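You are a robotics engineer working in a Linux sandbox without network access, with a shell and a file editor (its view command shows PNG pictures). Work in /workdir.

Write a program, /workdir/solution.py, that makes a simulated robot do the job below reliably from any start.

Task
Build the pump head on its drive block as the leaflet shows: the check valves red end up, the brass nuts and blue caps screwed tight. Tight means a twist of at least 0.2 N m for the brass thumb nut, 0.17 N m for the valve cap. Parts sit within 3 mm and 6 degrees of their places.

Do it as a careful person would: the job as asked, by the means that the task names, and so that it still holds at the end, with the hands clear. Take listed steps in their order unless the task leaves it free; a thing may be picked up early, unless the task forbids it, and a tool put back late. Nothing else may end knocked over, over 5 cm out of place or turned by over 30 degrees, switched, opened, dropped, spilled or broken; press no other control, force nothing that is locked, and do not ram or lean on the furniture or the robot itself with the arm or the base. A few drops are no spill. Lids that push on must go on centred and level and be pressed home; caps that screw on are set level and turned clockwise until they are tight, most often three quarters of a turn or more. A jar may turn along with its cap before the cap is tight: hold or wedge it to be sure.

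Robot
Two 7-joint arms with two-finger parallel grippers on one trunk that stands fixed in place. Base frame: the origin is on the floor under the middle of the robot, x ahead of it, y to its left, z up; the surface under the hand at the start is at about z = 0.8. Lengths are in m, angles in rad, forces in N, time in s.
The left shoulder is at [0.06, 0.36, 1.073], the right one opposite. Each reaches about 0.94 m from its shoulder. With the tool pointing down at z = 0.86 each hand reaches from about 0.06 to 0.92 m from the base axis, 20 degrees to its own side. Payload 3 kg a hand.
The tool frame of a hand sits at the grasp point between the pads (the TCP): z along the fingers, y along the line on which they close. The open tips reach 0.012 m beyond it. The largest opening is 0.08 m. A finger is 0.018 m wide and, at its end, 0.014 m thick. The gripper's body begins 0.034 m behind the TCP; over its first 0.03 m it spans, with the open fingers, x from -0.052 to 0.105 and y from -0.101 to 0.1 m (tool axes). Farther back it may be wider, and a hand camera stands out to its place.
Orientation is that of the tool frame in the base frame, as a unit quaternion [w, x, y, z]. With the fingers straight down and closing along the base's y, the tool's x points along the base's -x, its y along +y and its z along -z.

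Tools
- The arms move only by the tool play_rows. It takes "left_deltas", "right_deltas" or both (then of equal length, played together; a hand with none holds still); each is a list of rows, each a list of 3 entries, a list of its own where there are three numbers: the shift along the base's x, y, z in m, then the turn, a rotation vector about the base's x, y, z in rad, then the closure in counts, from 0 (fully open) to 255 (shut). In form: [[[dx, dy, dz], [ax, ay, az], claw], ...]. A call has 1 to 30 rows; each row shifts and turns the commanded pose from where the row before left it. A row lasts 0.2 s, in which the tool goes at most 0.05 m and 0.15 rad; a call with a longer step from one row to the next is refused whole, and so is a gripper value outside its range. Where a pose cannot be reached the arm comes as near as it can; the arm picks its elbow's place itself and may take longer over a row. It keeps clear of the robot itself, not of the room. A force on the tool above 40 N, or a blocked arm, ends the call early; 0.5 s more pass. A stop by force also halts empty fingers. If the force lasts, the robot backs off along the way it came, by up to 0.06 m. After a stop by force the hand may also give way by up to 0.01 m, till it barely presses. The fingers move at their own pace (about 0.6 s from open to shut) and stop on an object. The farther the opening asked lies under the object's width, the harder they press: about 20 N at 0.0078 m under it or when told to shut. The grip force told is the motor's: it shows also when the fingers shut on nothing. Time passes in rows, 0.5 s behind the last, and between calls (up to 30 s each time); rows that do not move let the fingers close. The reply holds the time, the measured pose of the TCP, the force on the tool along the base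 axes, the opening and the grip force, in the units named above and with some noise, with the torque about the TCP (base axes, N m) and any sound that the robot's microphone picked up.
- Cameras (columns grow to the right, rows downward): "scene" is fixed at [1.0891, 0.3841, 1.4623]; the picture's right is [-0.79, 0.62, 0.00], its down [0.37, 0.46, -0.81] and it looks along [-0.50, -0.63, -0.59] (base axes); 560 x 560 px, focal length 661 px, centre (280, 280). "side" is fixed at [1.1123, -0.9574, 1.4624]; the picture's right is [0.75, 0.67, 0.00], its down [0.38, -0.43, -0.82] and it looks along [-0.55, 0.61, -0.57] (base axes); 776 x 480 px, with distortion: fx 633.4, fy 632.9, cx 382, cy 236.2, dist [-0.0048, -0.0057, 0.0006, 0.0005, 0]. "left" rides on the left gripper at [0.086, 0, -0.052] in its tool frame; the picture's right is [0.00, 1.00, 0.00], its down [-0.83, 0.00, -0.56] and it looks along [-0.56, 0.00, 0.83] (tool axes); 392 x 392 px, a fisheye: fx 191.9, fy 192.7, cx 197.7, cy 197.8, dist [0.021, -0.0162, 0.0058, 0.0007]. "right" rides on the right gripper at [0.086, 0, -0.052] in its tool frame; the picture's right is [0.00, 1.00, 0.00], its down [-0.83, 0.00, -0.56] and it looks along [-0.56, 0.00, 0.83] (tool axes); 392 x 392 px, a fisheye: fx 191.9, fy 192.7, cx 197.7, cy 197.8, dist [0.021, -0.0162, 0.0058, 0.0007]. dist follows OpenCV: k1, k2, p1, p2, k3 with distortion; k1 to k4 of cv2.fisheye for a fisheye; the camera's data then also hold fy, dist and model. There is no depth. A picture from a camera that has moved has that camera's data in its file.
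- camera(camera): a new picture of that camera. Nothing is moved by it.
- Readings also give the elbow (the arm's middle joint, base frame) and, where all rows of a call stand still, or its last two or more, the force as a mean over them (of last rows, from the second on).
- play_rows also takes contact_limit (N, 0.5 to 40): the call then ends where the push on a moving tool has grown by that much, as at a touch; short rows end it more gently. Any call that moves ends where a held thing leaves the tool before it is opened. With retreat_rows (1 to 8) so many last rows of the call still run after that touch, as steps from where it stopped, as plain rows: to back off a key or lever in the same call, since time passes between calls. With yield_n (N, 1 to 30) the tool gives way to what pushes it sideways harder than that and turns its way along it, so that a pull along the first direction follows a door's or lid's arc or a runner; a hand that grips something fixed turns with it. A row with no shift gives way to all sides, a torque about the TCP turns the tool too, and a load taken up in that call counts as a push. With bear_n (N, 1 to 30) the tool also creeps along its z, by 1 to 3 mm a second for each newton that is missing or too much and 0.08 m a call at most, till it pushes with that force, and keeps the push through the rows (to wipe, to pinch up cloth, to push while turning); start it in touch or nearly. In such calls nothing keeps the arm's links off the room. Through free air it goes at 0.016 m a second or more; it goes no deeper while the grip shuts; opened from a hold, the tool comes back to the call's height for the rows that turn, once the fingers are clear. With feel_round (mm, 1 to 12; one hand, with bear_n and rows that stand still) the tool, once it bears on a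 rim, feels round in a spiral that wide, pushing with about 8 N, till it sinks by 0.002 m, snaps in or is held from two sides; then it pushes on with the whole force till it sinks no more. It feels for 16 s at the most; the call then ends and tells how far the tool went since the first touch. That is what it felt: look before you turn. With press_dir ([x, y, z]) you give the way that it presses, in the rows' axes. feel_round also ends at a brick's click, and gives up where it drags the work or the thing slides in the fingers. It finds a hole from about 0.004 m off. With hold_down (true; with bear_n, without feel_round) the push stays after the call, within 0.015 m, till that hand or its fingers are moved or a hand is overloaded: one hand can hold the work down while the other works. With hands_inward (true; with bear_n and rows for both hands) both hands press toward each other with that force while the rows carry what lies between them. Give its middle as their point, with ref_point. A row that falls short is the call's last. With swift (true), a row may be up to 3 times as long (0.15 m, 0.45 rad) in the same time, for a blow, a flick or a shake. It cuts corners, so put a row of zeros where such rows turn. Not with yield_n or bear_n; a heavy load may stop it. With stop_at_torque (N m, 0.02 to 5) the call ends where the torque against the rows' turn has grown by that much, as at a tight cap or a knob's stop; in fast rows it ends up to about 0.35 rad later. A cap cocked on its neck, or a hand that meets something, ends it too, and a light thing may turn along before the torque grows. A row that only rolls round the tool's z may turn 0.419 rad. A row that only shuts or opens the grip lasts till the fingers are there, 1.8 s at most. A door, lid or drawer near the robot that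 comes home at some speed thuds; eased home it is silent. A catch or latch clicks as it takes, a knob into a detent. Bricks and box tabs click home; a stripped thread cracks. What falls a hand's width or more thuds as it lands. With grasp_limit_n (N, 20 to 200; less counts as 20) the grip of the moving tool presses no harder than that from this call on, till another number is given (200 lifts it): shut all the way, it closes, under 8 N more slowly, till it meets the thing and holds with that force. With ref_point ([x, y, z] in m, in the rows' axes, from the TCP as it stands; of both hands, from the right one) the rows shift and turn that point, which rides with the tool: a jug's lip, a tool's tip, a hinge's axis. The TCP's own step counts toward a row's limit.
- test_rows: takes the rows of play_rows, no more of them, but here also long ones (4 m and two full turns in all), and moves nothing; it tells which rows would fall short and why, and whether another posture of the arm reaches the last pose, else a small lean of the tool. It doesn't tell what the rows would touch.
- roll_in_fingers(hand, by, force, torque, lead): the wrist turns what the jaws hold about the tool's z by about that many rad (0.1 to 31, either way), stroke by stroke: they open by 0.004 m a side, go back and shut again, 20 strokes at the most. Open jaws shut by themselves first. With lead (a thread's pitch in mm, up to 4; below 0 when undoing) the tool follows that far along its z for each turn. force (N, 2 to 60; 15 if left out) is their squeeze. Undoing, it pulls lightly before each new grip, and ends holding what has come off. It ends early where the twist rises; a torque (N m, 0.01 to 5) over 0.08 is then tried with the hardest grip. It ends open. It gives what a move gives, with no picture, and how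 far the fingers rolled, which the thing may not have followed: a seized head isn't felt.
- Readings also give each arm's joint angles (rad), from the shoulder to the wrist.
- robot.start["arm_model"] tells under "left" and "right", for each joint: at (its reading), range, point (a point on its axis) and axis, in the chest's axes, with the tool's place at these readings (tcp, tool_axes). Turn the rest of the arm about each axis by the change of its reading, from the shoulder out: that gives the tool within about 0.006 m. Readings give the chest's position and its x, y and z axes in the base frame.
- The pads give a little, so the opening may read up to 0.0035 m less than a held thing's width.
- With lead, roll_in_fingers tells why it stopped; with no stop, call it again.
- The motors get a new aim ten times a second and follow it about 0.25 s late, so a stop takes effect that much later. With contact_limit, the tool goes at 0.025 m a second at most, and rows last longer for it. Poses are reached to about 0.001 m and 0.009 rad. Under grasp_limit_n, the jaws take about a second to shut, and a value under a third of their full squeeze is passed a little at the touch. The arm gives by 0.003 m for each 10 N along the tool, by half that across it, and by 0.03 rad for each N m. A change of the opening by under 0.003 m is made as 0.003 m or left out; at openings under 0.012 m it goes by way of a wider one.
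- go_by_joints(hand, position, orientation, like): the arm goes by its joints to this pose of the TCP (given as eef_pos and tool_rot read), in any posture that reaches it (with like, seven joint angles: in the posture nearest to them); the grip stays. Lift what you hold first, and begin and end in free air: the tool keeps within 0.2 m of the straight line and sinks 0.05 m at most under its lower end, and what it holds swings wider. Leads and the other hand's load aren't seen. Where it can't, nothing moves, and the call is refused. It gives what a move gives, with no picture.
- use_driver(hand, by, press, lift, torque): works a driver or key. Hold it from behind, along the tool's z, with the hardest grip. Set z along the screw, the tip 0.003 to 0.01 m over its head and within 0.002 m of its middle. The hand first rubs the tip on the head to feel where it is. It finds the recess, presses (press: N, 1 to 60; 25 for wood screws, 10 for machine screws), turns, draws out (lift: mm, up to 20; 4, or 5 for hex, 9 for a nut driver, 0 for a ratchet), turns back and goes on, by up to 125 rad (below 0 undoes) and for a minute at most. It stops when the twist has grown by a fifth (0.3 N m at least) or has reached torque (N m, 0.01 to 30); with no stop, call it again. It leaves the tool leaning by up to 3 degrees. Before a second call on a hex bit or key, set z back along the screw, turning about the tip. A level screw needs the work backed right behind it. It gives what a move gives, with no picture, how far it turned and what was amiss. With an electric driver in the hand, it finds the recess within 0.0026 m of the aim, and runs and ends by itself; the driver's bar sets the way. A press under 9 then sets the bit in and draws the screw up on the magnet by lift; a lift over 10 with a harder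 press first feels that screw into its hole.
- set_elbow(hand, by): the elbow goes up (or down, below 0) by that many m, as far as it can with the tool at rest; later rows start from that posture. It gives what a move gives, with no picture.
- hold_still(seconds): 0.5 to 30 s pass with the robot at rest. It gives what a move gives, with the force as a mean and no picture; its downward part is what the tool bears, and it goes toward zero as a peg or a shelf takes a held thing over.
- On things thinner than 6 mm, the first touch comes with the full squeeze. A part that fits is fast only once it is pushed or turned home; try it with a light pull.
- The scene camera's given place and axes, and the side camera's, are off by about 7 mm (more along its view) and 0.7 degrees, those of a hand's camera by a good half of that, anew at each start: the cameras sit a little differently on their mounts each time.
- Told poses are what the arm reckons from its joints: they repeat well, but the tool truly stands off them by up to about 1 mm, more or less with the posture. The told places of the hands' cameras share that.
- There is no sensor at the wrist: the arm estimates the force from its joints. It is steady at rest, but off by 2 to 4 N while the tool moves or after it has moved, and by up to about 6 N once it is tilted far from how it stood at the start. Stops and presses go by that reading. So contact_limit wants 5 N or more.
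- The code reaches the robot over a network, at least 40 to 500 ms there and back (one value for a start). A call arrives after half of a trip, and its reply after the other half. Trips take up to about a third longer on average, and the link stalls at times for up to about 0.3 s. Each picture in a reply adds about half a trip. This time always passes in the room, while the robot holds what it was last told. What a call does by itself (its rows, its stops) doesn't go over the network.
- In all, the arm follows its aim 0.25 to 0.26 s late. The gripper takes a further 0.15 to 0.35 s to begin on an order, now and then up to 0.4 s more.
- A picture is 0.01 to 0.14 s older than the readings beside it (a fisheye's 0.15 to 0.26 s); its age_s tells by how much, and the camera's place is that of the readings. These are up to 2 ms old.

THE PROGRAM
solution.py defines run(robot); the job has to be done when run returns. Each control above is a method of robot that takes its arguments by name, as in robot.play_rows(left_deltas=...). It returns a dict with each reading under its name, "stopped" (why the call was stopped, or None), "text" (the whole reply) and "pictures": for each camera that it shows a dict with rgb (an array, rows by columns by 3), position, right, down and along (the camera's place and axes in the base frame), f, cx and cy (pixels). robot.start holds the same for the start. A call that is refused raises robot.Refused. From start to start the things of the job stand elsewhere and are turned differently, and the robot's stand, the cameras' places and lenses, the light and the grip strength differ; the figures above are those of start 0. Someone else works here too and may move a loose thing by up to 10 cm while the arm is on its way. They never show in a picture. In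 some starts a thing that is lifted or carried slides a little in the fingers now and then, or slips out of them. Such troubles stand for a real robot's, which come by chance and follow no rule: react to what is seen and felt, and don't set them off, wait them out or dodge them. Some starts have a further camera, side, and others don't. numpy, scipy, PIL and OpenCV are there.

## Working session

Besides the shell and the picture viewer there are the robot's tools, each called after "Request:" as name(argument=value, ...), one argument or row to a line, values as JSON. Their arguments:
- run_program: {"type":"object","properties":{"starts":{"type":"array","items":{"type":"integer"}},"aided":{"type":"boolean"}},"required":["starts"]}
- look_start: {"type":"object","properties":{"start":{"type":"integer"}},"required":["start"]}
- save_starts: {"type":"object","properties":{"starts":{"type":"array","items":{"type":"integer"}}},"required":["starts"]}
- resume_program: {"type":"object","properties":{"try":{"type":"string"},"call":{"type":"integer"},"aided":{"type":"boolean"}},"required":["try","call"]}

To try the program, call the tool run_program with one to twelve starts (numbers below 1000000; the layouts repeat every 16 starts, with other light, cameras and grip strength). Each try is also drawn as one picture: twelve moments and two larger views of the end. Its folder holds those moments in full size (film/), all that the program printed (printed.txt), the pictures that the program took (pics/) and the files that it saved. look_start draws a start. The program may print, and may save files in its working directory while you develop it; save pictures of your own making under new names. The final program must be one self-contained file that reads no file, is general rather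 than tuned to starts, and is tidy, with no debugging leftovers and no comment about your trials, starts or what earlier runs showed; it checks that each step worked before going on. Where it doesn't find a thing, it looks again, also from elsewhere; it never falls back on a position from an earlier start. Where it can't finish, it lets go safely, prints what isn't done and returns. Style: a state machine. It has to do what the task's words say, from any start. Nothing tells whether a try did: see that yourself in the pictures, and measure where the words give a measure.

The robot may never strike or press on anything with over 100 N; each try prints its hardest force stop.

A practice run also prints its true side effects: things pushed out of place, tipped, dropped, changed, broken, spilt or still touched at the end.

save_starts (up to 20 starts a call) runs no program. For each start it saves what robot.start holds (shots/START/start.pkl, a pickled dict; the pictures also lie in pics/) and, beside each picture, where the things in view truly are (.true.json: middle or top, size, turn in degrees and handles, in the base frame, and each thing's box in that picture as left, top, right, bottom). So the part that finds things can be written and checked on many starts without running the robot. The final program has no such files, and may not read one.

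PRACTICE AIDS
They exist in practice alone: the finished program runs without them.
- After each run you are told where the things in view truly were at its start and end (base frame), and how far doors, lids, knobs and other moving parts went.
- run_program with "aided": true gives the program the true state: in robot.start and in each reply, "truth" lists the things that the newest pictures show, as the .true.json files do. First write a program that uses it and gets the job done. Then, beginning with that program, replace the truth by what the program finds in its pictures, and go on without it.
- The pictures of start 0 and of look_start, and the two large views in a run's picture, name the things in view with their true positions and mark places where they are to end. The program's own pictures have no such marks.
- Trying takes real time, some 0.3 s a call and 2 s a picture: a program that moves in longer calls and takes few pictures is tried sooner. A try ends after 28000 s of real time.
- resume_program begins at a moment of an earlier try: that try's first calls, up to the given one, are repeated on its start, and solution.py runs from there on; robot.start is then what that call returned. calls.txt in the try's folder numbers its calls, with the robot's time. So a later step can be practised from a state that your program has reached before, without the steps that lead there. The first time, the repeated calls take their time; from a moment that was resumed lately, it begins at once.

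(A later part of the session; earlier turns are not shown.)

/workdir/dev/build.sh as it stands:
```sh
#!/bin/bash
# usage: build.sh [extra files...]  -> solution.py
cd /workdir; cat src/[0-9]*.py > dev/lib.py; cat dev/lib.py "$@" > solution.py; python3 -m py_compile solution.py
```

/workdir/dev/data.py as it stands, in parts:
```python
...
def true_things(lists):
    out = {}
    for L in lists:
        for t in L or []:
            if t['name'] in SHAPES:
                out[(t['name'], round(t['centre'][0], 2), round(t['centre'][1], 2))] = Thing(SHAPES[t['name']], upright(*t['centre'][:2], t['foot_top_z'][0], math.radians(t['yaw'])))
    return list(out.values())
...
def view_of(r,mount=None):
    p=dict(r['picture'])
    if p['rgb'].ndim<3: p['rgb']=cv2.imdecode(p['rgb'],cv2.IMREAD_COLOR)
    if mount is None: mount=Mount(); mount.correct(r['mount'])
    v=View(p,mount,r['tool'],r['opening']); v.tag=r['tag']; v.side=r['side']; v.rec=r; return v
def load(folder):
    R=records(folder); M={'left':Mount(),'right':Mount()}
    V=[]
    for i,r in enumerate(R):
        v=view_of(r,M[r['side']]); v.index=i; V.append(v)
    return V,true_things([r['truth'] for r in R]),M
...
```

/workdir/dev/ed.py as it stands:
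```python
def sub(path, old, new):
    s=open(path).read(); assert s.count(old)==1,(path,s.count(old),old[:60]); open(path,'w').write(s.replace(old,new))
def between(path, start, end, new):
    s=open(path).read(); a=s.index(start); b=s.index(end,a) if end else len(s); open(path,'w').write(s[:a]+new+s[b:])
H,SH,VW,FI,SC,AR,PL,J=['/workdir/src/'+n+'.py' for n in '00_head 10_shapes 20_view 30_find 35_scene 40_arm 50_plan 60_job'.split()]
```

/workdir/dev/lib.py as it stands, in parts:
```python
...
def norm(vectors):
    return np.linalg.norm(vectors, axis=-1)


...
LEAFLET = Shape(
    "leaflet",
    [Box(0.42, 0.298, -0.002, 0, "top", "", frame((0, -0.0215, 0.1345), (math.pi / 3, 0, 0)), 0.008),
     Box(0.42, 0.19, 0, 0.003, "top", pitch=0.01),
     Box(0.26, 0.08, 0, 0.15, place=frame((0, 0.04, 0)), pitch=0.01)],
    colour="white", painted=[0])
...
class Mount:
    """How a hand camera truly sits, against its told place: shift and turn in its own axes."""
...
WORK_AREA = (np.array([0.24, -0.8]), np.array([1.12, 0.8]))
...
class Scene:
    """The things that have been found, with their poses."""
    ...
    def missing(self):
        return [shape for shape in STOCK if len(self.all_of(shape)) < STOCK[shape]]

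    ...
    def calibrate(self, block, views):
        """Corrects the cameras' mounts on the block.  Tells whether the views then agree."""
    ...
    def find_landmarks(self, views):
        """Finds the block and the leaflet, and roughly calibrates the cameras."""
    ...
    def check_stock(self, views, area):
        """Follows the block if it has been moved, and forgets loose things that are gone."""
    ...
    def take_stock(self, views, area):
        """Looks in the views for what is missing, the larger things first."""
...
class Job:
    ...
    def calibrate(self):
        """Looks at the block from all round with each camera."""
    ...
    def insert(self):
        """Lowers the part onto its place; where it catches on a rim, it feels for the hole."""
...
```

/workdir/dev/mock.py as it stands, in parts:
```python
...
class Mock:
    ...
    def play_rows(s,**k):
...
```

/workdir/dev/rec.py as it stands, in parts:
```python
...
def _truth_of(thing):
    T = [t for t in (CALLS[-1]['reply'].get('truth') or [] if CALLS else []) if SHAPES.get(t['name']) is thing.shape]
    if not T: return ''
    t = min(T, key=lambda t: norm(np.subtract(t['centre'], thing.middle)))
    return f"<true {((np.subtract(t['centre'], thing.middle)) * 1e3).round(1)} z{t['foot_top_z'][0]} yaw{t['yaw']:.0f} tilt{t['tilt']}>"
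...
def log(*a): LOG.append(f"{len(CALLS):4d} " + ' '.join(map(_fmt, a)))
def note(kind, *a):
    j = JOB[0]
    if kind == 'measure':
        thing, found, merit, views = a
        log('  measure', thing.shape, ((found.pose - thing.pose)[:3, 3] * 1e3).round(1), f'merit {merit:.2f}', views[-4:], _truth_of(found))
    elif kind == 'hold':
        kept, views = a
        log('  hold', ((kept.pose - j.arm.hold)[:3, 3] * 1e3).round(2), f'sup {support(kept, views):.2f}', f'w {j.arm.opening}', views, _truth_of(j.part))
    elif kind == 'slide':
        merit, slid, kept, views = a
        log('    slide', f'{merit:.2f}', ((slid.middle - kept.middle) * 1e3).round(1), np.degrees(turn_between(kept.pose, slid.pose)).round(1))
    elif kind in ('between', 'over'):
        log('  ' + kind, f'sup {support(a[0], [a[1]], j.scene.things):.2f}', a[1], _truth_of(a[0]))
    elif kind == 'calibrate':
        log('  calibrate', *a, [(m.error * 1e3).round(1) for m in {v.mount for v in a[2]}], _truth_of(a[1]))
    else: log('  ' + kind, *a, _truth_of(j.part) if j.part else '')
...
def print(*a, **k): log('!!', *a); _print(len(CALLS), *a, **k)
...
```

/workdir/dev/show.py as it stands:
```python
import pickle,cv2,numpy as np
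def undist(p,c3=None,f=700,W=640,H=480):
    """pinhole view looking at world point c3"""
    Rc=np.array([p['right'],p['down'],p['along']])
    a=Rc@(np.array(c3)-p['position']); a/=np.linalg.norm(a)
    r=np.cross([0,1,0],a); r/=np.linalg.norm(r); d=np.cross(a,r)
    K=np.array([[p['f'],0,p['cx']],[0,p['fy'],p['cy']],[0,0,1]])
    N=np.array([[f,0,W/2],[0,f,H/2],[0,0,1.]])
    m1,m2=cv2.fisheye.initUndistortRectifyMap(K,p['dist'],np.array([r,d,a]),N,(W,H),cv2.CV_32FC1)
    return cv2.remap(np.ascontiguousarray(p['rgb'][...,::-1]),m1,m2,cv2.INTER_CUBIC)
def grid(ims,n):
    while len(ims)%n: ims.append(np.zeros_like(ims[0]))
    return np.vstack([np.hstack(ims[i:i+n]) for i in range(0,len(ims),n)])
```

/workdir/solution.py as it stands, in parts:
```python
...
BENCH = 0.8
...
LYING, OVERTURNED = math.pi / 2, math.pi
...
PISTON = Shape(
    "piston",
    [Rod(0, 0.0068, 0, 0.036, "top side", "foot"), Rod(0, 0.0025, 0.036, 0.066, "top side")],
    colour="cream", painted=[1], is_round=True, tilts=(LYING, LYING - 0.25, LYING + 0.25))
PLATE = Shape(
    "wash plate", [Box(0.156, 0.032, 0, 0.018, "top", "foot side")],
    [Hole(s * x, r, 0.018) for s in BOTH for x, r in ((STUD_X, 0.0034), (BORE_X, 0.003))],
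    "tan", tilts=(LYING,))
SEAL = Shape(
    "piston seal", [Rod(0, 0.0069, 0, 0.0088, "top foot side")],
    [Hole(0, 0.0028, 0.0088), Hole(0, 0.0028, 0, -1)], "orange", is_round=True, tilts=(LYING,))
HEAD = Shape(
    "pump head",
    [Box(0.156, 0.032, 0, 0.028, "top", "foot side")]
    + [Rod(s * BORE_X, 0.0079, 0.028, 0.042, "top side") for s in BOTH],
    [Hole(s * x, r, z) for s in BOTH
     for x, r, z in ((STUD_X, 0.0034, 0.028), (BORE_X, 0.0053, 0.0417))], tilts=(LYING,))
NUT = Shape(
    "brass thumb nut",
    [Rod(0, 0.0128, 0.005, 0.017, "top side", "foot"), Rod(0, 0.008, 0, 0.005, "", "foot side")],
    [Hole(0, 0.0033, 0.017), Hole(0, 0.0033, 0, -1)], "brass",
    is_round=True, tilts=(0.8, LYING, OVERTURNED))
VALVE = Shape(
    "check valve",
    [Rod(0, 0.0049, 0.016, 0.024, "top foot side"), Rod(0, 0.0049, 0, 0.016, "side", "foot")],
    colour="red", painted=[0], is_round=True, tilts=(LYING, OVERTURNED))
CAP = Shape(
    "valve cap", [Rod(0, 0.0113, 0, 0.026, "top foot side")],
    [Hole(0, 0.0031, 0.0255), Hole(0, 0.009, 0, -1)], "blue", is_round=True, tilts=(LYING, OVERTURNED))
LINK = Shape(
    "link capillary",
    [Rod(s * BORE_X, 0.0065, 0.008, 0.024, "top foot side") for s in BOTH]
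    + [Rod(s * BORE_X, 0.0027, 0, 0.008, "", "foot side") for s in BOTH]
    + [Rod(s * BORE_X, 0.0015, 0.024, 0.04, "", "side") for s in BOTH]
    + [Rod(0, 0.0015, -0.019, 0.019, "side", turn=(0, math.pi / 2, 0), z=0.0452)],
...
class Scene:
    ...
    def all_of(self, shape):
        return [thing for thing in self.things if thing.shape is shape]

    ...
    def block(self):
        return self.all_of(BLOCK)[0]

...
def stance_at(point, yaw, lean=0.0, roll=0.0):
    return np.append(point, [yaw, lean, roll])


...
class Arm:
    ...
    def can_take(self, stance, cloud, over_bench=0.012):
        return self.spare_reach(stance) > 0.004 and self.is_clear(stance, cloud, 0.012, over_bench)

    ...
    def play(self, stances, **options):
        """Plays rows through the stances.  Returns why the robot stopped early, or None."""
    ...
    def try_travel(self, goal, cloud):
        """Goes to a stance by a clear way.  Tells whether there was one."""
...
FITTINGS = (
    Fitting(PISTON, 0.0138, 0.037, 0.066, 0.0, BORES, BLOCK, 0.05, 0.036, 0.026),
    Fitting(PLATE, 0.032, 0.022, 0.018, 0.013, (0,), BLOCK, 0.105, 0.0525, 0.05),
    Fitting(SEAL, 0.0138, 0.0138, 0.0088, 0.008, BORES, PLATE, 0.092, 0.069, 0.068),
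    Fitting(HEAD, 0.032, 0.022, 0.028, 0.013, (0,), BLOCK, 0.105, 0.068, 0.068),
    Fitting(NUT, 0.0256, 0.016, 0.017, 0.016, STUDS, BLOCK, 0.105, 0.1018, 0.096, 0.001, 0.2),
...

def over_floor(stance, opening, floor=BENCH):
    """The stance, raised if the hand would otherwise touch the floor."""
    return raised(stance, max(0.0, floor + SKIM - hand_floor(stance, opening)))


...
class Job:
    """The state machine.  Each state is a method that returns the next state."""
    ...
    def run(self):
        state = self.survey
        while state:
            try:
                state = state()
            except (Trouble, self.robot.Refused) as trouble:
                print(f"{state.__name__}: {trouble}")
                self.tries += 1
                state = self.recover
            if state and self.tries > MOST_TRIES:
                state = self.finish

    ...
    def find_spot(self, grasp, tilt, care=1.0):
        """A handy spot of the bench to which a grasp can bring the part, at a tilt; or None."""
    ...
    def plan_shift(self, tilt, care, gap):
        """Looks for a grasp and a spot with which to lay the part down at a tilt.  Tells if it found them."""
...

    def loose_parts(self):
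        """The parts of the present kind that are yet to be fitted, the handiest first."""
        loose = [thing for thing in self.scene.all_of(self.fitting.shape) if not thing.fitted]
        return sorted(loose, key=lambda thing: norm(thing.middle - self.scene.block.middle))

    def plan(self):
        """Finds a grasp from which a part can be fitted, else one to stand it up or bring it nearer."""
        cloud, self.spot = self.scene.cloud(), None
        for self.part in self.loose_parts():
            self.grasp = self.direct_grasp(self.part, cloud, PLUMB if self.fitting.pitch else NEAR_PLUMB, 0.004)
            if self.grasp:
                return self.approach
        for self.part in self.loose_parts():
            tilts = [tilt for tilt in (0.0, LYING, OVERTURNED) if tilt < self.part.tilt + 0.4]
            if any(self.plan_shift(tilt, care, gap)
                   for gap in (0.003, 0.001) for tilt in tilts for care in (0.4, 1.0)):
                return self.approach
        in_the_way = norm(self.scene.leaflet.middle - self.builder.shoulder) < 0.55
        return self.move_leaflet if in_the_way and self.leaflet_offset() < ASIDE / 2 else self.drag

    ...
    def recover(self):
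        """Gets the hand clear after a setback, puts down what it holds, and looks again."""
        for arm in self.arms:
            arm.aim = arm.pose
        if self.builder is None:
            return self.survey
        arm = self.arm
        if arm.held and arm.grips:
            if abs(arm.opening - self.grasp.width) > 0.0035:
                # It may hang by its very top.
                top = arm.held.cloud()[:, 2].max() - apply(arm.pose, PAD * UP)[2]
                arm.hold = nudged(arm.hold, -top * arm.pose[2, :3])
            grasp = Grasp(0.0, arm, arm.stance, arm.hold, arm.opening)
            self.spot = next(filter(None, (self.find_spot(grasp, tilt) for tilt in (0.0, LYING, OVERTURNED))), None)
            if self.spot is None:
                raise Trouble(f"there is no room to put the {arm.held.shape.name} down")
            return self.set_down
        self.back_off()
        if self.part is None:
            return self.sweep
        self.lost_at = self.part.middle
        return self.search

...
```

```bash
cd /workdir && export OMP_NUM_THREADS=1 && (timeout 550 python3 dev/blind.py 0 2 9 3 > /tmp/p1.txt 2>&1 & timeout 550 python3 dev/f4.py > /tmp/p2.txt 2>&1; wait; cat /tmp/p1.txt; cut -c1-230 /tmp/p2.txt)
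```

```text
0 calls 845 sim 1131 cpu 8.0 pics 239 setdowns 0 sectors [3.0, 3.0, 3.0, 3.0, 3.0, 3.0, 3.0, 3.0]
     845 all parts are fitted
2 calls 917 sim 1268 cpu 18.8 pics 259 setdowns 0 sectors [3.0, 3.0, 3.0, 3.0, 3.0, 3.0, 3.0, 3.0]
     917 all parts are fitted
9 calls 988 sim 1383 cpu 24.3 pics 276 setdowns 5 sectors [3.0, 3.0, 3.0, 3.0, 3.0, 3.0, 3.0, 3.0]
     988 all parts are fitted
3 calls 1005 sim 1398 cpu 17.9 pics 281 setdowns 6 sectors [3.0, 3.0, 3.0, 3.0, 3.0, 3.0, 3.0, 3.0]
     1005 all parts are fitted
start10/drop01 capillary [(0, 0.023)] 4s good 0.72/t0/y10/z0/d1 | bad 0.35/t0/y63/z0/d46 0.33/t0/y115/z0/d40
start10/drop02 cap [(90, 0.012), (0, 0.013)] 2s good 0.76/t90/y-147/z0/d1 0.75/t90/y33/z0/d1 0.70/t0/y0/z0/d1 0.57/t180/y-0/z0/d1 | bad 0.20/t90/y-4/z50/d78 0.19/t90/y176/z50/d78
start10/drop03 cap [(0, 0.013)] 2s good 0.76/t0/y0/z0/d1 0.60/t180/y0/z0/d1 0.00/t72/y0/z0/d4 0.00/t105/y178/z0/d4 | bad 0.14/t90/y-3/z50/d132 0.13/t87/y-4/z53/d112
start10/drop04 valve [(90, 0.005), (90, 0.005)] 2s good 0.61/t90/y-90/z0/d1 0.58/t90/y-135/z0/d1 0.00/t90/y88/z0/d1 0.00/t90/y45/z0/d1 | bad 0.17/t0/y0/z0/d51 0.11/t180/y-0/z0/d56
start10/drop05 valve [(90, 0.005)] 3s good 0.65/t90/y-132/z0/d0 0.00/t90/y49/z0/d0 | bad 0.20/t0/y-0/z0/d52 0.19/t180/y-0/z0/d57
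start10/drop06 nut [(0, 0.008), (0, 0.008)] 2s good 0.83/t0/y0/z0/d1 0.75/t12/y-93/z0/d3 0.62/t180/y-0/z0/d1 0.58/t33/y88/z0/d4 | bad 0.52/t59/y159/z50/d110 0.47/t39/y177/z13/d43
start10/drop07 nut [(0, 0.008)] 4s good 0.77/t0/y0/z0/d1 0.67/t15/y178/z0/d2 0.54/t31/y-4/z0/d5 0.36/t67/y-126/z0/d5 | bad 0.13/t48/y-115/z1/d160 0.08/t81/y11/z18/d147
start10/drop08 head [(0, 0.021)] 1s good 0.71/t0/y71/z0/d0 | bad 0.36/t0/y71/z0/d50 0.35/t0/y71/z0/d50
start10/drop09 seal [(0, 0.004), (0, 0.004)] 2s good 0.78/t0/y-0/z0/d1 0.60/t110/y-177/z0/d4 0.60/t70/y3/z0/d4 0.60/t0/y0/z0/d2 | bad 0.03/t0/y-0/z20/d71 0.03/t0/y-0/z20/d110
start10/drop10 seal [(0, 0.004)] 2s good 0.78/t0/y0/z0/d1 0.61/t108/y90/z0/d4 0.61/t72/y-90/z0/d4 | bad 0.08/t112/y-87/z4/d100 0.08/t68/y93/z4/d100
start10/drop11 plate [(0, 0.009)] 2s good 0.81/t0/y124/z0/d0 | bad 0.13/t0/y46/z28/d80 0.12/t90/y2/z28/d182
start10/drop12 piston [(90, 0.007), (90, 0.007)] 6s good 0.57/t90/y5/z0/d0 0.56/t98/y2/z4/d4 0.50/t100/y-26/z2/d4 0.49/t90/y-29/z0/d2 | bad 0.41/t0/y-0/z50/d205 0.35/t93/y-176/z3/d37
start10/drop13 piston [(90, 0.007)] 6s good 0.51/t90/y-28/z0/d2 0.38/t81/y-27/z0/d5 0.00/t86/y-27/z0/d2 0.00/t90/y152/z0/d3 | bad 0.36/t95/y157/z3/d36 0.35/t101/y93/z0/d191
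start14/drop11 plate [(0, 0.009)] 2s good 0.83/t0/y130/z0/d1 | bad 0.24/t106/y89/z0/d210 0.13/t0/y43/z0/d90
start14/drop12 piston [(90, 0.027), (90, 0.007)] 6s good 0.58/t90/y36/z0/d1 0.54/t90/y-178/z20/d1 0.54/t90/y36/z0/d1 0.54/t90/y-178/z20/d1 | bad 0.52/t0/y-0/z50/d147 0.40/t0/y0/z50/d133
start14/drop13 piston [(90, 0.007)] 7s good 0.58/t90/y37/z0/d1 0.58/t90/y35/z0/d1 0.54/t90/y35/z0/d1 0.26/t90/y-135/z0/d3 | bad 0.70/t0/y90/z6/d158 0.39/t90/y-142/z0/d35
start3/drop01 capillary [(90, 0.006)] 3s good 0.68/t90/y6/z0/d1 | bad 0.26/t0/y75/z0/d54 0.21/t0/y96/z0/d45
start3/drop02 cap [(0, 0.013), (0, 0.013)] 2s good 0.76/t0/y0/z0/d1 0.73/t0/y0/z0/d1 0.60/t180/y0/z0/d1 0.59/t180/y0/z0/d1 | bad 0.28/t0/y0/z0/d229 0.25/t96/y107/z50/d152
start3/drop03 cap [(0, 0.013)] 3s good 0.77/t0/y-0/z0/d0 0.61/t180/y-0/z0/d0 0.00/t95/y2/z0/d2 0.00/t77/y-178/z0/d1 | bad 0.27/t0/y0/z50/d167 0.25/t180/y-0/z50/d167
start3/drop04 valve [(0, 0.012), (90, 0.005)] 2s good 0.68/t0/y0/z0/d1 0.57/t90/y85/z0/d1 0.50/t180/y-0/z0/d1 0.00/t90/y-95/z0/d1 | bad 0.15/t0/y0/z0/d153 0.14/t180/y0/z0/d161
start3/drop05 valve [(90, 0.005)] 3s good 0.64/t90/y81/z0/d0 0.00/t90/y-100/z0/d0 | bad 0.20/t112/y-148/z0/d211 0.16/t0/y0/z0/d206
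start3/drop08 head [(0, 0.021)] 1s good 0.67/t0/y53/z0/d1 | bad 0.36/t0/y53/z0/d51 0.34/t0/y53/z0/d49
start3/drop10 seal [(0, 0.004)] 1s good 0.77/t0/y0/z0/d1 0.61/t106/y-93/z0/d4 0.61/t74/y87/z0/d4 | bad 0.07/t0/y-0/z0/d173 0.02/t78/y-99/z20/d128
start3/drop12 piston [(0, 0.053), (90, 0.007)] 6s good 0.56/t0/y-0/z20/d1 | bad 0.28/t0/y-0/z50/d173 0.28/t0/y-0/z12/d245
start3/drop13 piston [(0, 0.053)] 6s good 0.62/t0/y-0/z20/d1 | bad 0.35/t0/y0/z0/d229 0.32/t103/y-63/z0/d201
start8/drop11 plate [(0, 0.009)] 1s good 0.79/t0/y139/z0/d1 | bad 0.19/t90/y1/z0/d195 0.19/t90/y-179/z0/d194
start8/drop12 piston [(0, 0.039), (90, 0.007)] 5s good 0.65/t0/y93/z6/d1 0.50/t90/y19/z0/d1 0.07/t99/y-155/z3/d5 0.00/t86/y12/z0/d4 | bad 0.40/t0/y-0/z12/d206 0.35/t0/y0/z50/d174
start8/drop13 piston [(0, 0.039)] 5s good 0.65/t0/y93/z6/d0 | bad 0.33/t110/y-22/z0/d220 0.29/t0/y-0/z50/d157
start7#54 piston [(90, 0.027)] 4s good 0.46/t90/y-1/z20/d1 0.46/t90/y-1/z20/d1 0.37/t83/y1/z20/d4 0.00/t94/y171/z23/d3 | bad 0.28/t72/y-40/z0/d200 0.26/t67/y-163/z0/d194
start9#41 piston [(89, 0.027)] 5s good 0.57/t90/y-77/z20/d1 0.00/t87/y-76/z20/d2 0.00/t81/y100/z20/d5 | bad 0.51/t90/y2/z0/d209 0.48/t97/y-176/z0/d209
start2#41 piston [(90, 0.007)] 5s good 0.55/t90/y110/z0/d1 0.52/t90/y115/z0/d2 0.00/t83/y-66/z0/d4 | bad 0.45/t101/y-177/z2/d155 0.45/t99/y-14/z5/d154
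start13#41 piston [(90, 0.007)] 7s good 0.57/t90/y55/z0/d1 0.56/t90/y55/z0/d1 0.52/t90/y55/z0/d1 0.00/t84/y-131/z0/d5 | bad 0.38/t90/y-71/z18/d229 0.37/t90/y-127/z0/d35
start12#75 plate [(90, 0.016)] 2s good 0.74/t90/y170/z0/d0 0.70/t90/y-10/z0/d0 | bad 0.17/t0/y90/z28/d274 0.16/t0/y90/z28/d267
```

```bash
cd /workdir && export OMP_NUM_THREADS=1 && cat > dev/g1.py <<'E'
"""initial stock on the recorded survey/calibrate/sweep views"""
import sys,time; sys.path.insert(0,'/workdir/dev')
from data import *
for run in sys.argv[1:]:
    R=pickle.load(open(f'/workdir/runs/{run}/rec0.pkl','rb'))
    n=next(i for i,r in enumerate(R) if r['tag'] not in('survey','calibrate','sweep'))
    R=R[:n]; T=true_things([r['truth'] for r in R]); M={'left':Mount(),'right':Mount()}
    V=[view_of(r,M[r['side']]) for r in R]
    sc=Scene(); got={}; lib.note=lambda k,*a: got.setdefault(a[0],a[1]) if k=='stock' else None
    t0=time.time(); sc.find_landmarks([v for v in V if v.tag=='survey'])
    for s in ('right','left'): sc.calibrate(sc.block,[v for v in V if v.tag=='calibrate' and v.side==s])
    W=[v for v in V if v.tag!='survey']; t1=time.time(); sc.check_stock(W,WORK_AREA); sc.take_stock(W,WORK_AREA)
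    out=[]; worst=1; false=0
    for t in sc.things:
        d=min((norm(o.middle-t.middle) for o in T if o.shape is t.shape),default=9)
        if d>.0025 and t.shape is not LEAFLET: out.append(f'{t.shape.name} off {d*1e3:.0f}')
    for sh,F in got.items():
        good={}; 
        for f in F:
            o=min((o for o in T if o.shape is sh),key=lambda o:norm(o.middle-f.thing.middle),default=None)
            if o and norm(o.middle-f.thing.middle)<.005: good[o]=max(good.get(o,0),f.merit)
            elif f.merit>.4: out.append(f'(false {sh.name.split()[-1]} {f.merit:.2f})')
        if good and min(good.values())<.56: out.append(f'weak {sh.name} {min(good.values()):.2f}')
    print(run,f'{t1-t0:.0f}+{time.time()-t1:.0f}s','missing',[s.name for s in sc.missing()],out,flush=True)
E
(timeout 550 python3 dev/g1.py 026_start{0,1,3,4,5,6,8,10} > /tmp/p1.txt 2>&1 & timeout 550 python3 dev/g1.py 026_start{11,12,13,14} 025_start{2,7,9} 024_start15 > /tmp/p2.txt 2>&1; wait; cat /tmp/p1.txt /tmp/p2.txt | cut -c1-260)
```

```text
026_start0 2+15s missing [] ['(false holder 0.45)']
026_start1 3+15s missing [] ['(false holder 0.41)', '(false holder 0.42)', 'weak piston 0.55']
026_start3 3+15s missing [] ['(false holder 0.41)', '(false holder 0.40)', '(false holder 0.48)', '(false holder 0.44)']
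026_start4 3+14s missing [] ['(false holder 0.45)', '(false holder 0.49)', '(false holder 0.44)']
026_start5 3+15s missing [] ['(false holder 0.50)', '(false holder 0.47)', '(false holder 0.42)']
026_start6 3+13s missing [] ['(false holder 0.46)', '(false holder 0.43)', '(false holder 0.47)', '(false holder 0.44)']
026_start8 3+13s missing [] ['(false holder 0.45)', '(false holder 0.44)', '(false holder 0.44)', '(false holder 0.41)']
026_start10 3+14s missing [] ['(false holder 0.47)', '(false holder 0.44)', '(false holder 0.47)', '(false holder 0.44)']
026_start11 2+15s missing [] ['(false holder 0.47)', '(false holder 0.41)', '(false holder 0.48)', '(false holder 0.41)']
026_start12 3+15s missing [] ['(false holder 0.51)', '(false holder 0.42)', '(false holder 0.48)', '(false holder 0.46)', 'weak piston 0.56']
026_start13 3+14s missing [] ['(false holder 0.45)', '(false holder 0.43)', '(false holder 0.42)', 'weak piston 0.54']
026_start14 3+13s missing [] ['(false holder 0.49)', '(false holder 0.42)', '(false holder 0.42)', '(false holder 0.41)']
025_start2 3+15s missing [] ['(false holder 0.50)', '(false holder 0.49)', '(false holder 0.49)', '(false holder 0.47)']
025_start7 3+13s missing [] ['(false holder 0.48)', '(false holder 0.46)', 'weak piston 0.51']
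025_start9 3+13s missing [] ['(false holder 0.47)', '(false holder 0.45)', '(false holder 0.46)', '(false holder 0.45)', 'weak piston 0.56']
024_start15 3+14s missing [] ['(false holder 0.49)', '(false holder 0.49)', '(false holder 0.47)', '(false holder 0.41)', 'weak piston 0.56']
```

```bash
cd /workdir && python3 - <<'E'
import sys; sys.path.insert(0,'dev')
from ed import *
sub(J,"""            tilts = [tilt for tilt in (0.0, LYING, OVERTURNED) if tilt < self.part.tilt + 0.4]
            if any(self.plan_shift(tilt, care, gap)
                   for gap in (0.003, 0.001) for tilt in tilts for care in (0.4, 1.0)):
""","""            if any(self.plan_shift(tilt, care, gap)
                   for gap in (0.003, 0.001) for tilt in no_worse(self.part) for care in (0.4, 1.0)):
""")
sub(J,"""(self.find_spot(grasp, tilt) for tilt in (0.0, LYING, OVERTURNED))), None)""","""(self.find_spot(grasp, tilt) for tilt in no_worse(arm.held))), None)""")
sub(PL,"""def over_floor(""","""def no_worse(part):
    \"\"\"The tilts at which a part may be laid down, the most upright first.\"\"\"
    return [tilt for tilt in (0.0, LYING, OVERTURNED) if tilt < part.tilt + 0.4]


def over_floor(""")
sub(J,"""            except (Trouble, self.robot.Refused) as trouble:
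                print(f"{state.__name__}: {trouble}")
""","""            except Exception as trouble:
                note("error", trouble)
                print(f"{state.__name__}: {trouble}")
""")
sub('dev/rec.py',"""    if kind == 'measure':""","""    if kind == 'error':
        if isinstance(a[0], TimeoutError): raise a[0]
        if not isinstance(a[0], (Trouble, j.robot.Refused)): print('BUG', traceback.format_exc()[-900:])
    elif kind == 'measure':""")
E
cat > dev/dropper.py <<'E'

# practice only: lets each kind of part fall once, and checks that it is found and stood up again
_rng = np.random.default_rng()
DROP = dict(done=False, t=0)
KINDS = globals().get('KINDS') or [PISTON, PISTON, PLATE, SEAL, HEAD, NUT, VALVE, CAP, LINK]
FULL = globals().get('FULL', False)
_init, _carry, _approach, _choose, _loose = Job.__init__, Job.carry, Job.approach, Job.choose, Job.loose_parts
def __init__(self, robot):
    _init(self, robot)
    if not FULL: self.steps = [(f, f.places[0]) for k in KINDS for f in FITTINGS if f.shape is k]
def _let_fall(self):
    arm, cloud = self.arm, self.scene.cloud()
    start, goal = arm.stance, self.scene.block.middle
    hard = not FULL and self.part.shape in (PLATE, HEAD, SEAL, NUT, CAP, LINK)
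    for k in range(200):
        t = _rng.uniform(0.0, 1.0 if FULL else 0.7)
        xy = start[:2] + t * (goal - start[:3])[:2]
        lean, roll = (_rng.uniform(0.7, 1.3), 0.0) if hard and k < 150 else (start[4], 0.0)
        if hard and self.part.shape in (PLATE, HEAD, LINK) and k < 150: lean, roll = 0.0, _rng.choice([-1, 1]) * _rng.uniform(0.7, 1.0)
        stance = stance_at((*xy, BENCH + _rng.uniform(0.09, 0.15) + 0.03 * FULL), start[3] + (_rng.uniform(-3, 3) if hard else 0), lean, roll)
        if arm.can_take(stance, cloud) and arm.try_travel(stance, cloud): break
    log('DROPPING', self.part, arm.stance)
    rows = lambda claw: {f"{arm.side}_deltas": [[[0, 0, 0], [0, 0, 0], claw]]}
    self.robot.play_rows(**rows(int(255 * (1 - min(0.08, arm.opening + 0.012) / 0.08))))
    self.robot.play_rows(**rows(255))
    DROP.update(done=True, t=self.arms[0].readings['time_s'], step=len(self.steps))
    arm.play([arm.stance])
def carry(self):
    if DROP.get('step') != len(self.steps):
        DROP.update(done=False, step=len(self.steps))
        if not FULL or _rng.uniform() < FULL: _let_fall(self)
    return _carry(self)
def _next(self, verdict):
    print('VERDICT', self.steps[0][0].shape.name, verdict, f"{self.arms[0].readings['time_s'] - DROP['t']:.0f}s", 'tries', self.tries, _truth_of(self.part) if self.part else '')
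    self.steps.pop(0); self.tries = 0; DROP.update(done=False)
    if self.part: self.part.skip = True
    self.part = None
    return self.choose
def approach(self):
    state = _approach(self)
    if not FULL and DROP['done'] and self.spot is None and state.__name__ == 'pick':
        return _next(self, 'ok')
    return state
def choose(self):
    if not FULL and self.steps and self.tries > 11 and not self.arm.held:
        for p in self.loose_parts(): p.skip = True
        return _next(self, 'FAILED')
    return _choose(self)
def loose_parts(self):
    loose = [p for p in _loose(self) if not getattr(p, 'skip', False)]
    if DROP['done'] and not FULL:
        return [p for p in loose if p not in DROP['rest']]
    DROP['rest'] = [p for p in loose if p is not self.part]
    return loose
_pick = Job.pick
def pick(self):
    if not DROP['done']: DROP['rest'] = [p for p in self.scene.all_of(self.part.shape) if p is not self.part]
    return _pick(self)
def loose_parts(self):
    return [p for p in _loose(self) if not getattr(p, 'skip', False) and not (DROP['done'] and not FULL and p in DROP['rest'])]
Job.__init__, Job.carry, Job.approach, Job.choose, Job.loose_parts, Job.pick = __init__, carry, approach, choose, loose_parts, pick
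E
python3 - <<'E'
s=open('/workdir/dev/dropper.py').read()
a=s.index("def loose_parts(self):\n    loose ="); b=s.index("_pick = Job.pick")
open('/workdir/dev/dropper.py','w').write(s[:a]+s[b:])
E
dev/build.sh dev/rec.py dev/dropper.py && tail -5 solution.py
```

```text
    if not DROP['done']: DROP['rest'] = [p for p in self.scene.all_of(self.part.shape) if p is not self.part]
    return _pick(self)
def loose_parts(self):
    return [p for p in _loose(self) if not getattr(p, 'skip', False) and not (DROP['done'] and not FULL and p in DROP['rest'])]
Job.__init__, Job.carry, Job.approach, Job.choose, Job.loose_parts, Job.pick = __init__, carry, approach, choose, loose_parts, pick
```

```bash
cd /workdir && echo "KINDS=[PISTON,VALVE,CAP]" > /tmp/k.py && dev/build.sh dev/rec.py /tmp/k.py dev/dropper.py
```

```text
(no output)
```

Request:
run_program(
  starts=[16,20,26],
  aided=true,
)

```text
start 16: the program ran to its end; ended at 722 s after 772 calls; force stops 0; side effects: none; picture: runs/027_start16/film.png
truly, at the start (base frame, m): pump drive block middle [0.619, -0.279, 0.852], turned 94.0 degrees; wash plate middle [0.785, -0.438, 0.809], turned -46.0 degrees; pump head middle [0.604, -0.436, 0.821], turned 10.0 degrees; piston middle [0.595, -0.059, 0.839], turned 89.0 degrees; piston seal middle [0.702, 0.066, 0.804], turned -74.0 degrees; check valve middle [0.745, -0.029, 0.812], turned -171.0 degrees; piston middle [0.595, -0.014, 0.839], turned 89.0 degrees; piston seal middle [0.447, -0.086, 0.804], turned -173.0 degrees; check valve middle [0.464, 0.067, 0.812], turned -112.0 degrees; link capillary middle [0.48, -0.117, 0.823], turned -107.0 degrees; brass thumb nut middle [0.68, -0.01, 0.808], turned -44.0 degrees; valve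 cap middle [0.731, -0.246, 0.813], turned -17.0 degrees; brass thumb nut middle [0.52, -0.225, 0.808], turned -12.0 degrees; valve cap middle [0.803, -0.079, 0.813], turned -148.0 degrees; piston holder middle [0.596, 0.016, 0.81], turned 89.0 degrees; leaflet middle [0.395, -0.581, 0.933], turned 86.0 degrees
truly, at the end (base frame, m): pump drive block middle [0.619, -0.279, 0.852], turned 94.0 degrees; wash plate middle [0.785, -0.438, 0.809], turned -46.0 degrees; pump head middle [0.604, -0.436, 0.821], turned 10.0 degrees; piston middle [0.642, -0.169, 0.807], turned 93.0 degrees; piston seal middle [0.702, 0.066, 0.804], turned -74.0 degrees; check valve middle [0.698, -0.147, 0.805], turned -112.0 degrees; piston middle [0.595, -0.014, 0.839], turned 89.0 degrees; piston seal middle [0.447, -0.086, 0.804], turned -173.0 degrees; check valve middle [0.464, 0.067, 0.812], turned -112.0 degrees; link capillary middle [0.48, -0.117, 0.823], turned -107.0 degrees; brass thumb nut middle [0.68, -0.01, 0.808], turned -44.0 degrees; valve cap middle [0.731, -0.246, 0.813], turned -17.0 degrees; brass thumb nut middle [0.52, -0.225, 0.808], turned -12.0 degrees; valve cap middle [0.803, -0.079, 0.813], turned -148.0 degrees; leaflet middle [0.395, -0.581, 0.933], turned 86.0 degrees
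97 carry: the piston has left the fingers
117 the piston is not where it was
127 no piston is known
164 no piston is known
206 no piston is known
239 no piston is known
274 VERDICT piston FAILED 378s tries 14 <true [-0.5  0.6  0.2] z0.797 yaw93 tilt90>
292 carry: the check valve has left the fingers
330 set_down: the right arm has no clear way
330 set_down: the right arm has no clear way
330 set_down: the right arm has no clear way
330 set_down: the right arm has no clear way
330 set_down: the right arm has no clear way
330 set_down: the right arm has no clear way
330 set_down: the right arm has no clear way
330 set_down: the right arm has no clear way
330 set_down: the right arm has no clear way
330 set_down: the right arm has no clear way
330 set_down: the right arm has no clear way
330 set_down: the right arm has no clear way
330 set_down: the right arm has no clear way
330 set_down: the right arm has no clear way
330 set_down: the right arm has no clear way
330 set_down: the right arm has no clear way
330 set_down: the right arm has no clear way
330 set_down: the right arm has no clear way
330 set_down: the right arm has no clear way
330 set_down: the right arm has no clear way
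330 set_down: the right arm has no clear way
330 set_down: the right arm has no clear way
330 set_down: the right arm has no clear way
330 set_down: the right arm has no clear way
334 not done: a check valve is not fitted
334 not done: a valve cap is not fitted

start 20: the program ran to its end; ended at 635 s after 503 calls; force stops 0; side effects: none; picture: runs/027_start20/film.png
truly, at the start (base frame, m): pump drive block middle [0.555, -0.261, 0.852], turned -91.0 degrees; wash plate middle [0.82, -0.315, 0.809], turned -161.0 degrees; pump head middle [0.654, -0.557, 0.821], turned 23.0 degrees; piston middle [0.559, -0.075, 0.839], turned 86.0 degrees; piston seal middle [0.465, -0.175, 0.804], turned -35.0 degrees; check valve middle [0.668, -0.202, 0.812], turned 37.0 degrees; piston middle [0.562, -0.03, 0.839], turned 86.0 degrees; piston seal middle [0.744, 0.087, 0.804], turned -83.0 degrees; check valve middle [0.504, 0.053, 0.812], turned 88.0 degrees; link capillary middle [0.663, 0.11, 0.823], turned -92.0 degrees; brass thumb nut middle [0.754, -0.141, 0.808], turned 75.0 degrees; valve cap middle [0.449, -0.233, 0.813], turned 165.0 degrees; brass thumb nut middle [0.832, -0.184, 0.808], turned 8.0 degrees; valve cap middle [0.475, -0.037, 0.813], turned -94.0 degrees; leaflet middle [0.381, -0.512, 0.933], turned 90.0 degrees; check valve holder middle [0.65, -0.09, 0.807], turned 90.0 degrees
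truly, at the end (base frame, m): pump drive block middle [0.555, -0.261, 0.852], turned -91.0 degrees; wash plate middle [0.82, -0.315, 0.809], turned -161.0 degrees; pump head middle [0.654, -0.557, 0.821], turned 23.0 degrees; piston middle [0.46, -0.101, 0.807], turned 86.0 degrees; piston seal middle [0.465, -0.175, 0.804], turned -35.0 degrees; check valve middle [0.668, -0.202, 0.812], turned 37.0 degrees; piston middle [0.562, -0.03, 0.839], turned 86.0 degrees; piston seal middle [0.744, 0.087, 0.804], turned -83.0 degrees; check valve middle [0.504, 0.053, 0.812], turned 88.0 degrees; link capillary middle [0.663, 0.11, 0.823], turned -92.0 degrees; brass thumb nut middle [0.754, -0.141, 0.808], turned 75.0 degrees; valve cap middle [0.449, -0.233, 0.813], turned 165.0 degrees; brass thumb nut middle [0.832, -0.184, 0.808], turned 8.0 degrees; valve cap middle [0.475, -0.037, 0.813], turned -94.0 degrees; leaflet middle [0.381, -0.512, 0.933], turned 90.0 degrees
99 carry: the piston has left the fingers
solution.py:1790: UserWarning: Gimbal lock detected. Setting third angle to zero since it is not possible to uniquely determine all angles.
  if way_to_lay(part.shape, grasp, tilt, care) and is_free(grasp, cloud, gap))
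solution.py:1802: UserWarning: Gimbal lock detected. Setting third angle to zero since it is not possible to uniquely determine all angles.
  way = way_to_lay(shape, grasp, tilt, care)
solution.py:1808: UserWarning: Gimbal lock detected. Setting third angle to zero since it is not possible to uniquely determine all angles.
  poses = (pose @ upright(0, 0, 0, turn) for pose in free for turn in itertools.islice(
solution.py:1823: UserWarning: Gimbal lock detected. Setting third angle to zero since it is not possible to uniquely determine all angles.
  self.spot = self.find_spot(self.grasp, tilt, care)
158 set_down: the right arm has no clear way
solution.py:2250: UserWarning: Gimbal lock detected. Setting third angle to zero since it is not possible to uniquely determine all angles.
  self.spot = next(filter(None, (self.find_spot(grasp, tilt) for tilt in no_worse(arm.held))), None)
158 set_down: the right arm has no clear way
158 set_down: the right arm has no clear way
158 set_down: the right arm has no clear way
158 set_down: the right arm has no clear way
158 set_down: the right arm has no clear way
158 set_down: the right arm has no clear way
158 set_down: the right arm has no clear way
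158 set_down: the right arm has no clear way
158 set_down: the right arm has no clear way
158 set_down: the right arm has no clear way
158 set_down: the right arm has no clear way
158 set_down: the right arm has no clear way
158 set_down: the right arm has no clear way
158 set_down: the right arm has no clear way
158 set_down: the right arm has no clear way
158 set_down: the right arm has no clear way
158 set_down: the right arm has no clear way
158 set_down: the right arm has no clear way
158 set_down: the right arm has no clear way
158 set_down: the right arm has no clear way
158 set_down: the right arm has no clear way
158 set_down: the right arm has no clear way
162 not done: a piston is not fitted
162 not done: a check valve is not fitted
162 not done: a valve cap is not fitted

start 26: the program ran to its end; ended at 966 s after 589 calls; force stops 1, the hardest at 52 N; side effects: none; picture: runs/027_start26/film.png
truly, at the start (base frame, m): pump drive block middle [0.688, -0.203, 0.852], turned 176.0 degrees; wash plate middle [0.795, -0.473, 0.809], turned -56.0 degrees; pump head middle [0.667, -0.465, 0.821], turned 71.0 degrees; piston middle [0.574, -0.071, 0.839], turned 98.0 degrees; piston seal middle [0.731, -0.008, 0.804], turned -143.0 degrees; check valve middle [0.473, -0.09, 0.812], turned 159.0 degrees; piston middle [0.568, -0.027, 0.839], turned 98.0 degrees; piston seal middle [0.529, -0.124, 0.804], turned -25.0 degrees; check valve middle [0.489, 0.029, 0.812], turned 10.0 degrees; link capillary middle [0.507, -0.17, 0.823], turned 11.0 degrees; brass thumb nut middle [0.574, -0.476, 0.808], turned 58.0 degrees; valve cap middle [0.865, -0.252, 0.813], turned 99.0 degrees; brass thumb nut middle [0.744, -0.083, 0.808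], turned -174.0 degrees; valve cap middle [0.716, -0.325, 0.813], turned -119.0 degrees; leaflet middle [0.38, -0.423, 0.933], turned 93.0 degrees; piston holder middle [0.563, 0.003, 0.81], turned 98.0 degrees
truly, at the end (base frame, m): pump drive block middle [0.688, -0.203, 0.852], turned 176.0 degrees; wash plate middle [0.795, -0.473, 0.809], turned -56.0 degrees; pump head middle [0.667, -0.465, 0.821], turned 71.0 degrees; piston middle [0.612, -0.115, 0.833], turned 98.0 degrees; piston seal middle [0.731, -0.008, 0.804], turned -143.0 degrees; check valve middle [0.569, -0.14, 0.805], turned -150.0 degrees; piston middle [0.568, -0.027, 0.839], turned 98.0 degrees; piston seal middle [0.529, -0.124, 0.804], turned -25.0 degrees; check valve middle [0.489, 0.029, 0.812], turned 10.0 degrees; link capillary middle [0.507, -0.17, 0.823], turned 11.0 degrees; brass thumb nut middle [0.574, -0.476, 0.808], turned 58.0 degrees; valve cap middle [0.865, -0.252, 0.813], turned 99.0 degrees; brass thumb nut middle [0.744, -0.083, 0.808], turned -174.0 degrees; valve cap middle [0.437, 0.302, 0.813], turned -8.0 degrees; leaflet middle [0.377, -0.424, 0.933], turned 93.0 degrees
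98 carry: the piston has left the fingers
125 VERDICT piston ok 72s tries 1 <true [ 0.3  0.2 -0. ] z0.8 yaw98 tilt0>
141 carry: the check valve has left the fingers
183 drag: the check valve cannot be drawn nearer
195 drag: the check valve cannot be drawn nearer
206 drag: the check valve cannot be drawn nearer
217 drag: the check valve cannot be drawn nearer
228 drag: the check valve cannot be drawn nearer
239 drag: the check valve cannot be drawn nearer
250 drag: the check valve cannot be drawn nearer
261 drag: the check valve cannot be drawn nearer
272 drag: the check valve cannot be drawn nearer
283 drag: the check valve cannot be drawn nearer
294 VERDICT check valve FAILED 364s tries 12 <true [0.5 0.4 0.1] z0.798 yaw-150 tilt90>
312 carry: the valve cap has left the fingers
386 VERDICT valve cap ok 166s tries 3 <true [-0.3 -0.4 -0. ] z0.8 yaw-8 tilt0>
409 all parts are fitted
```

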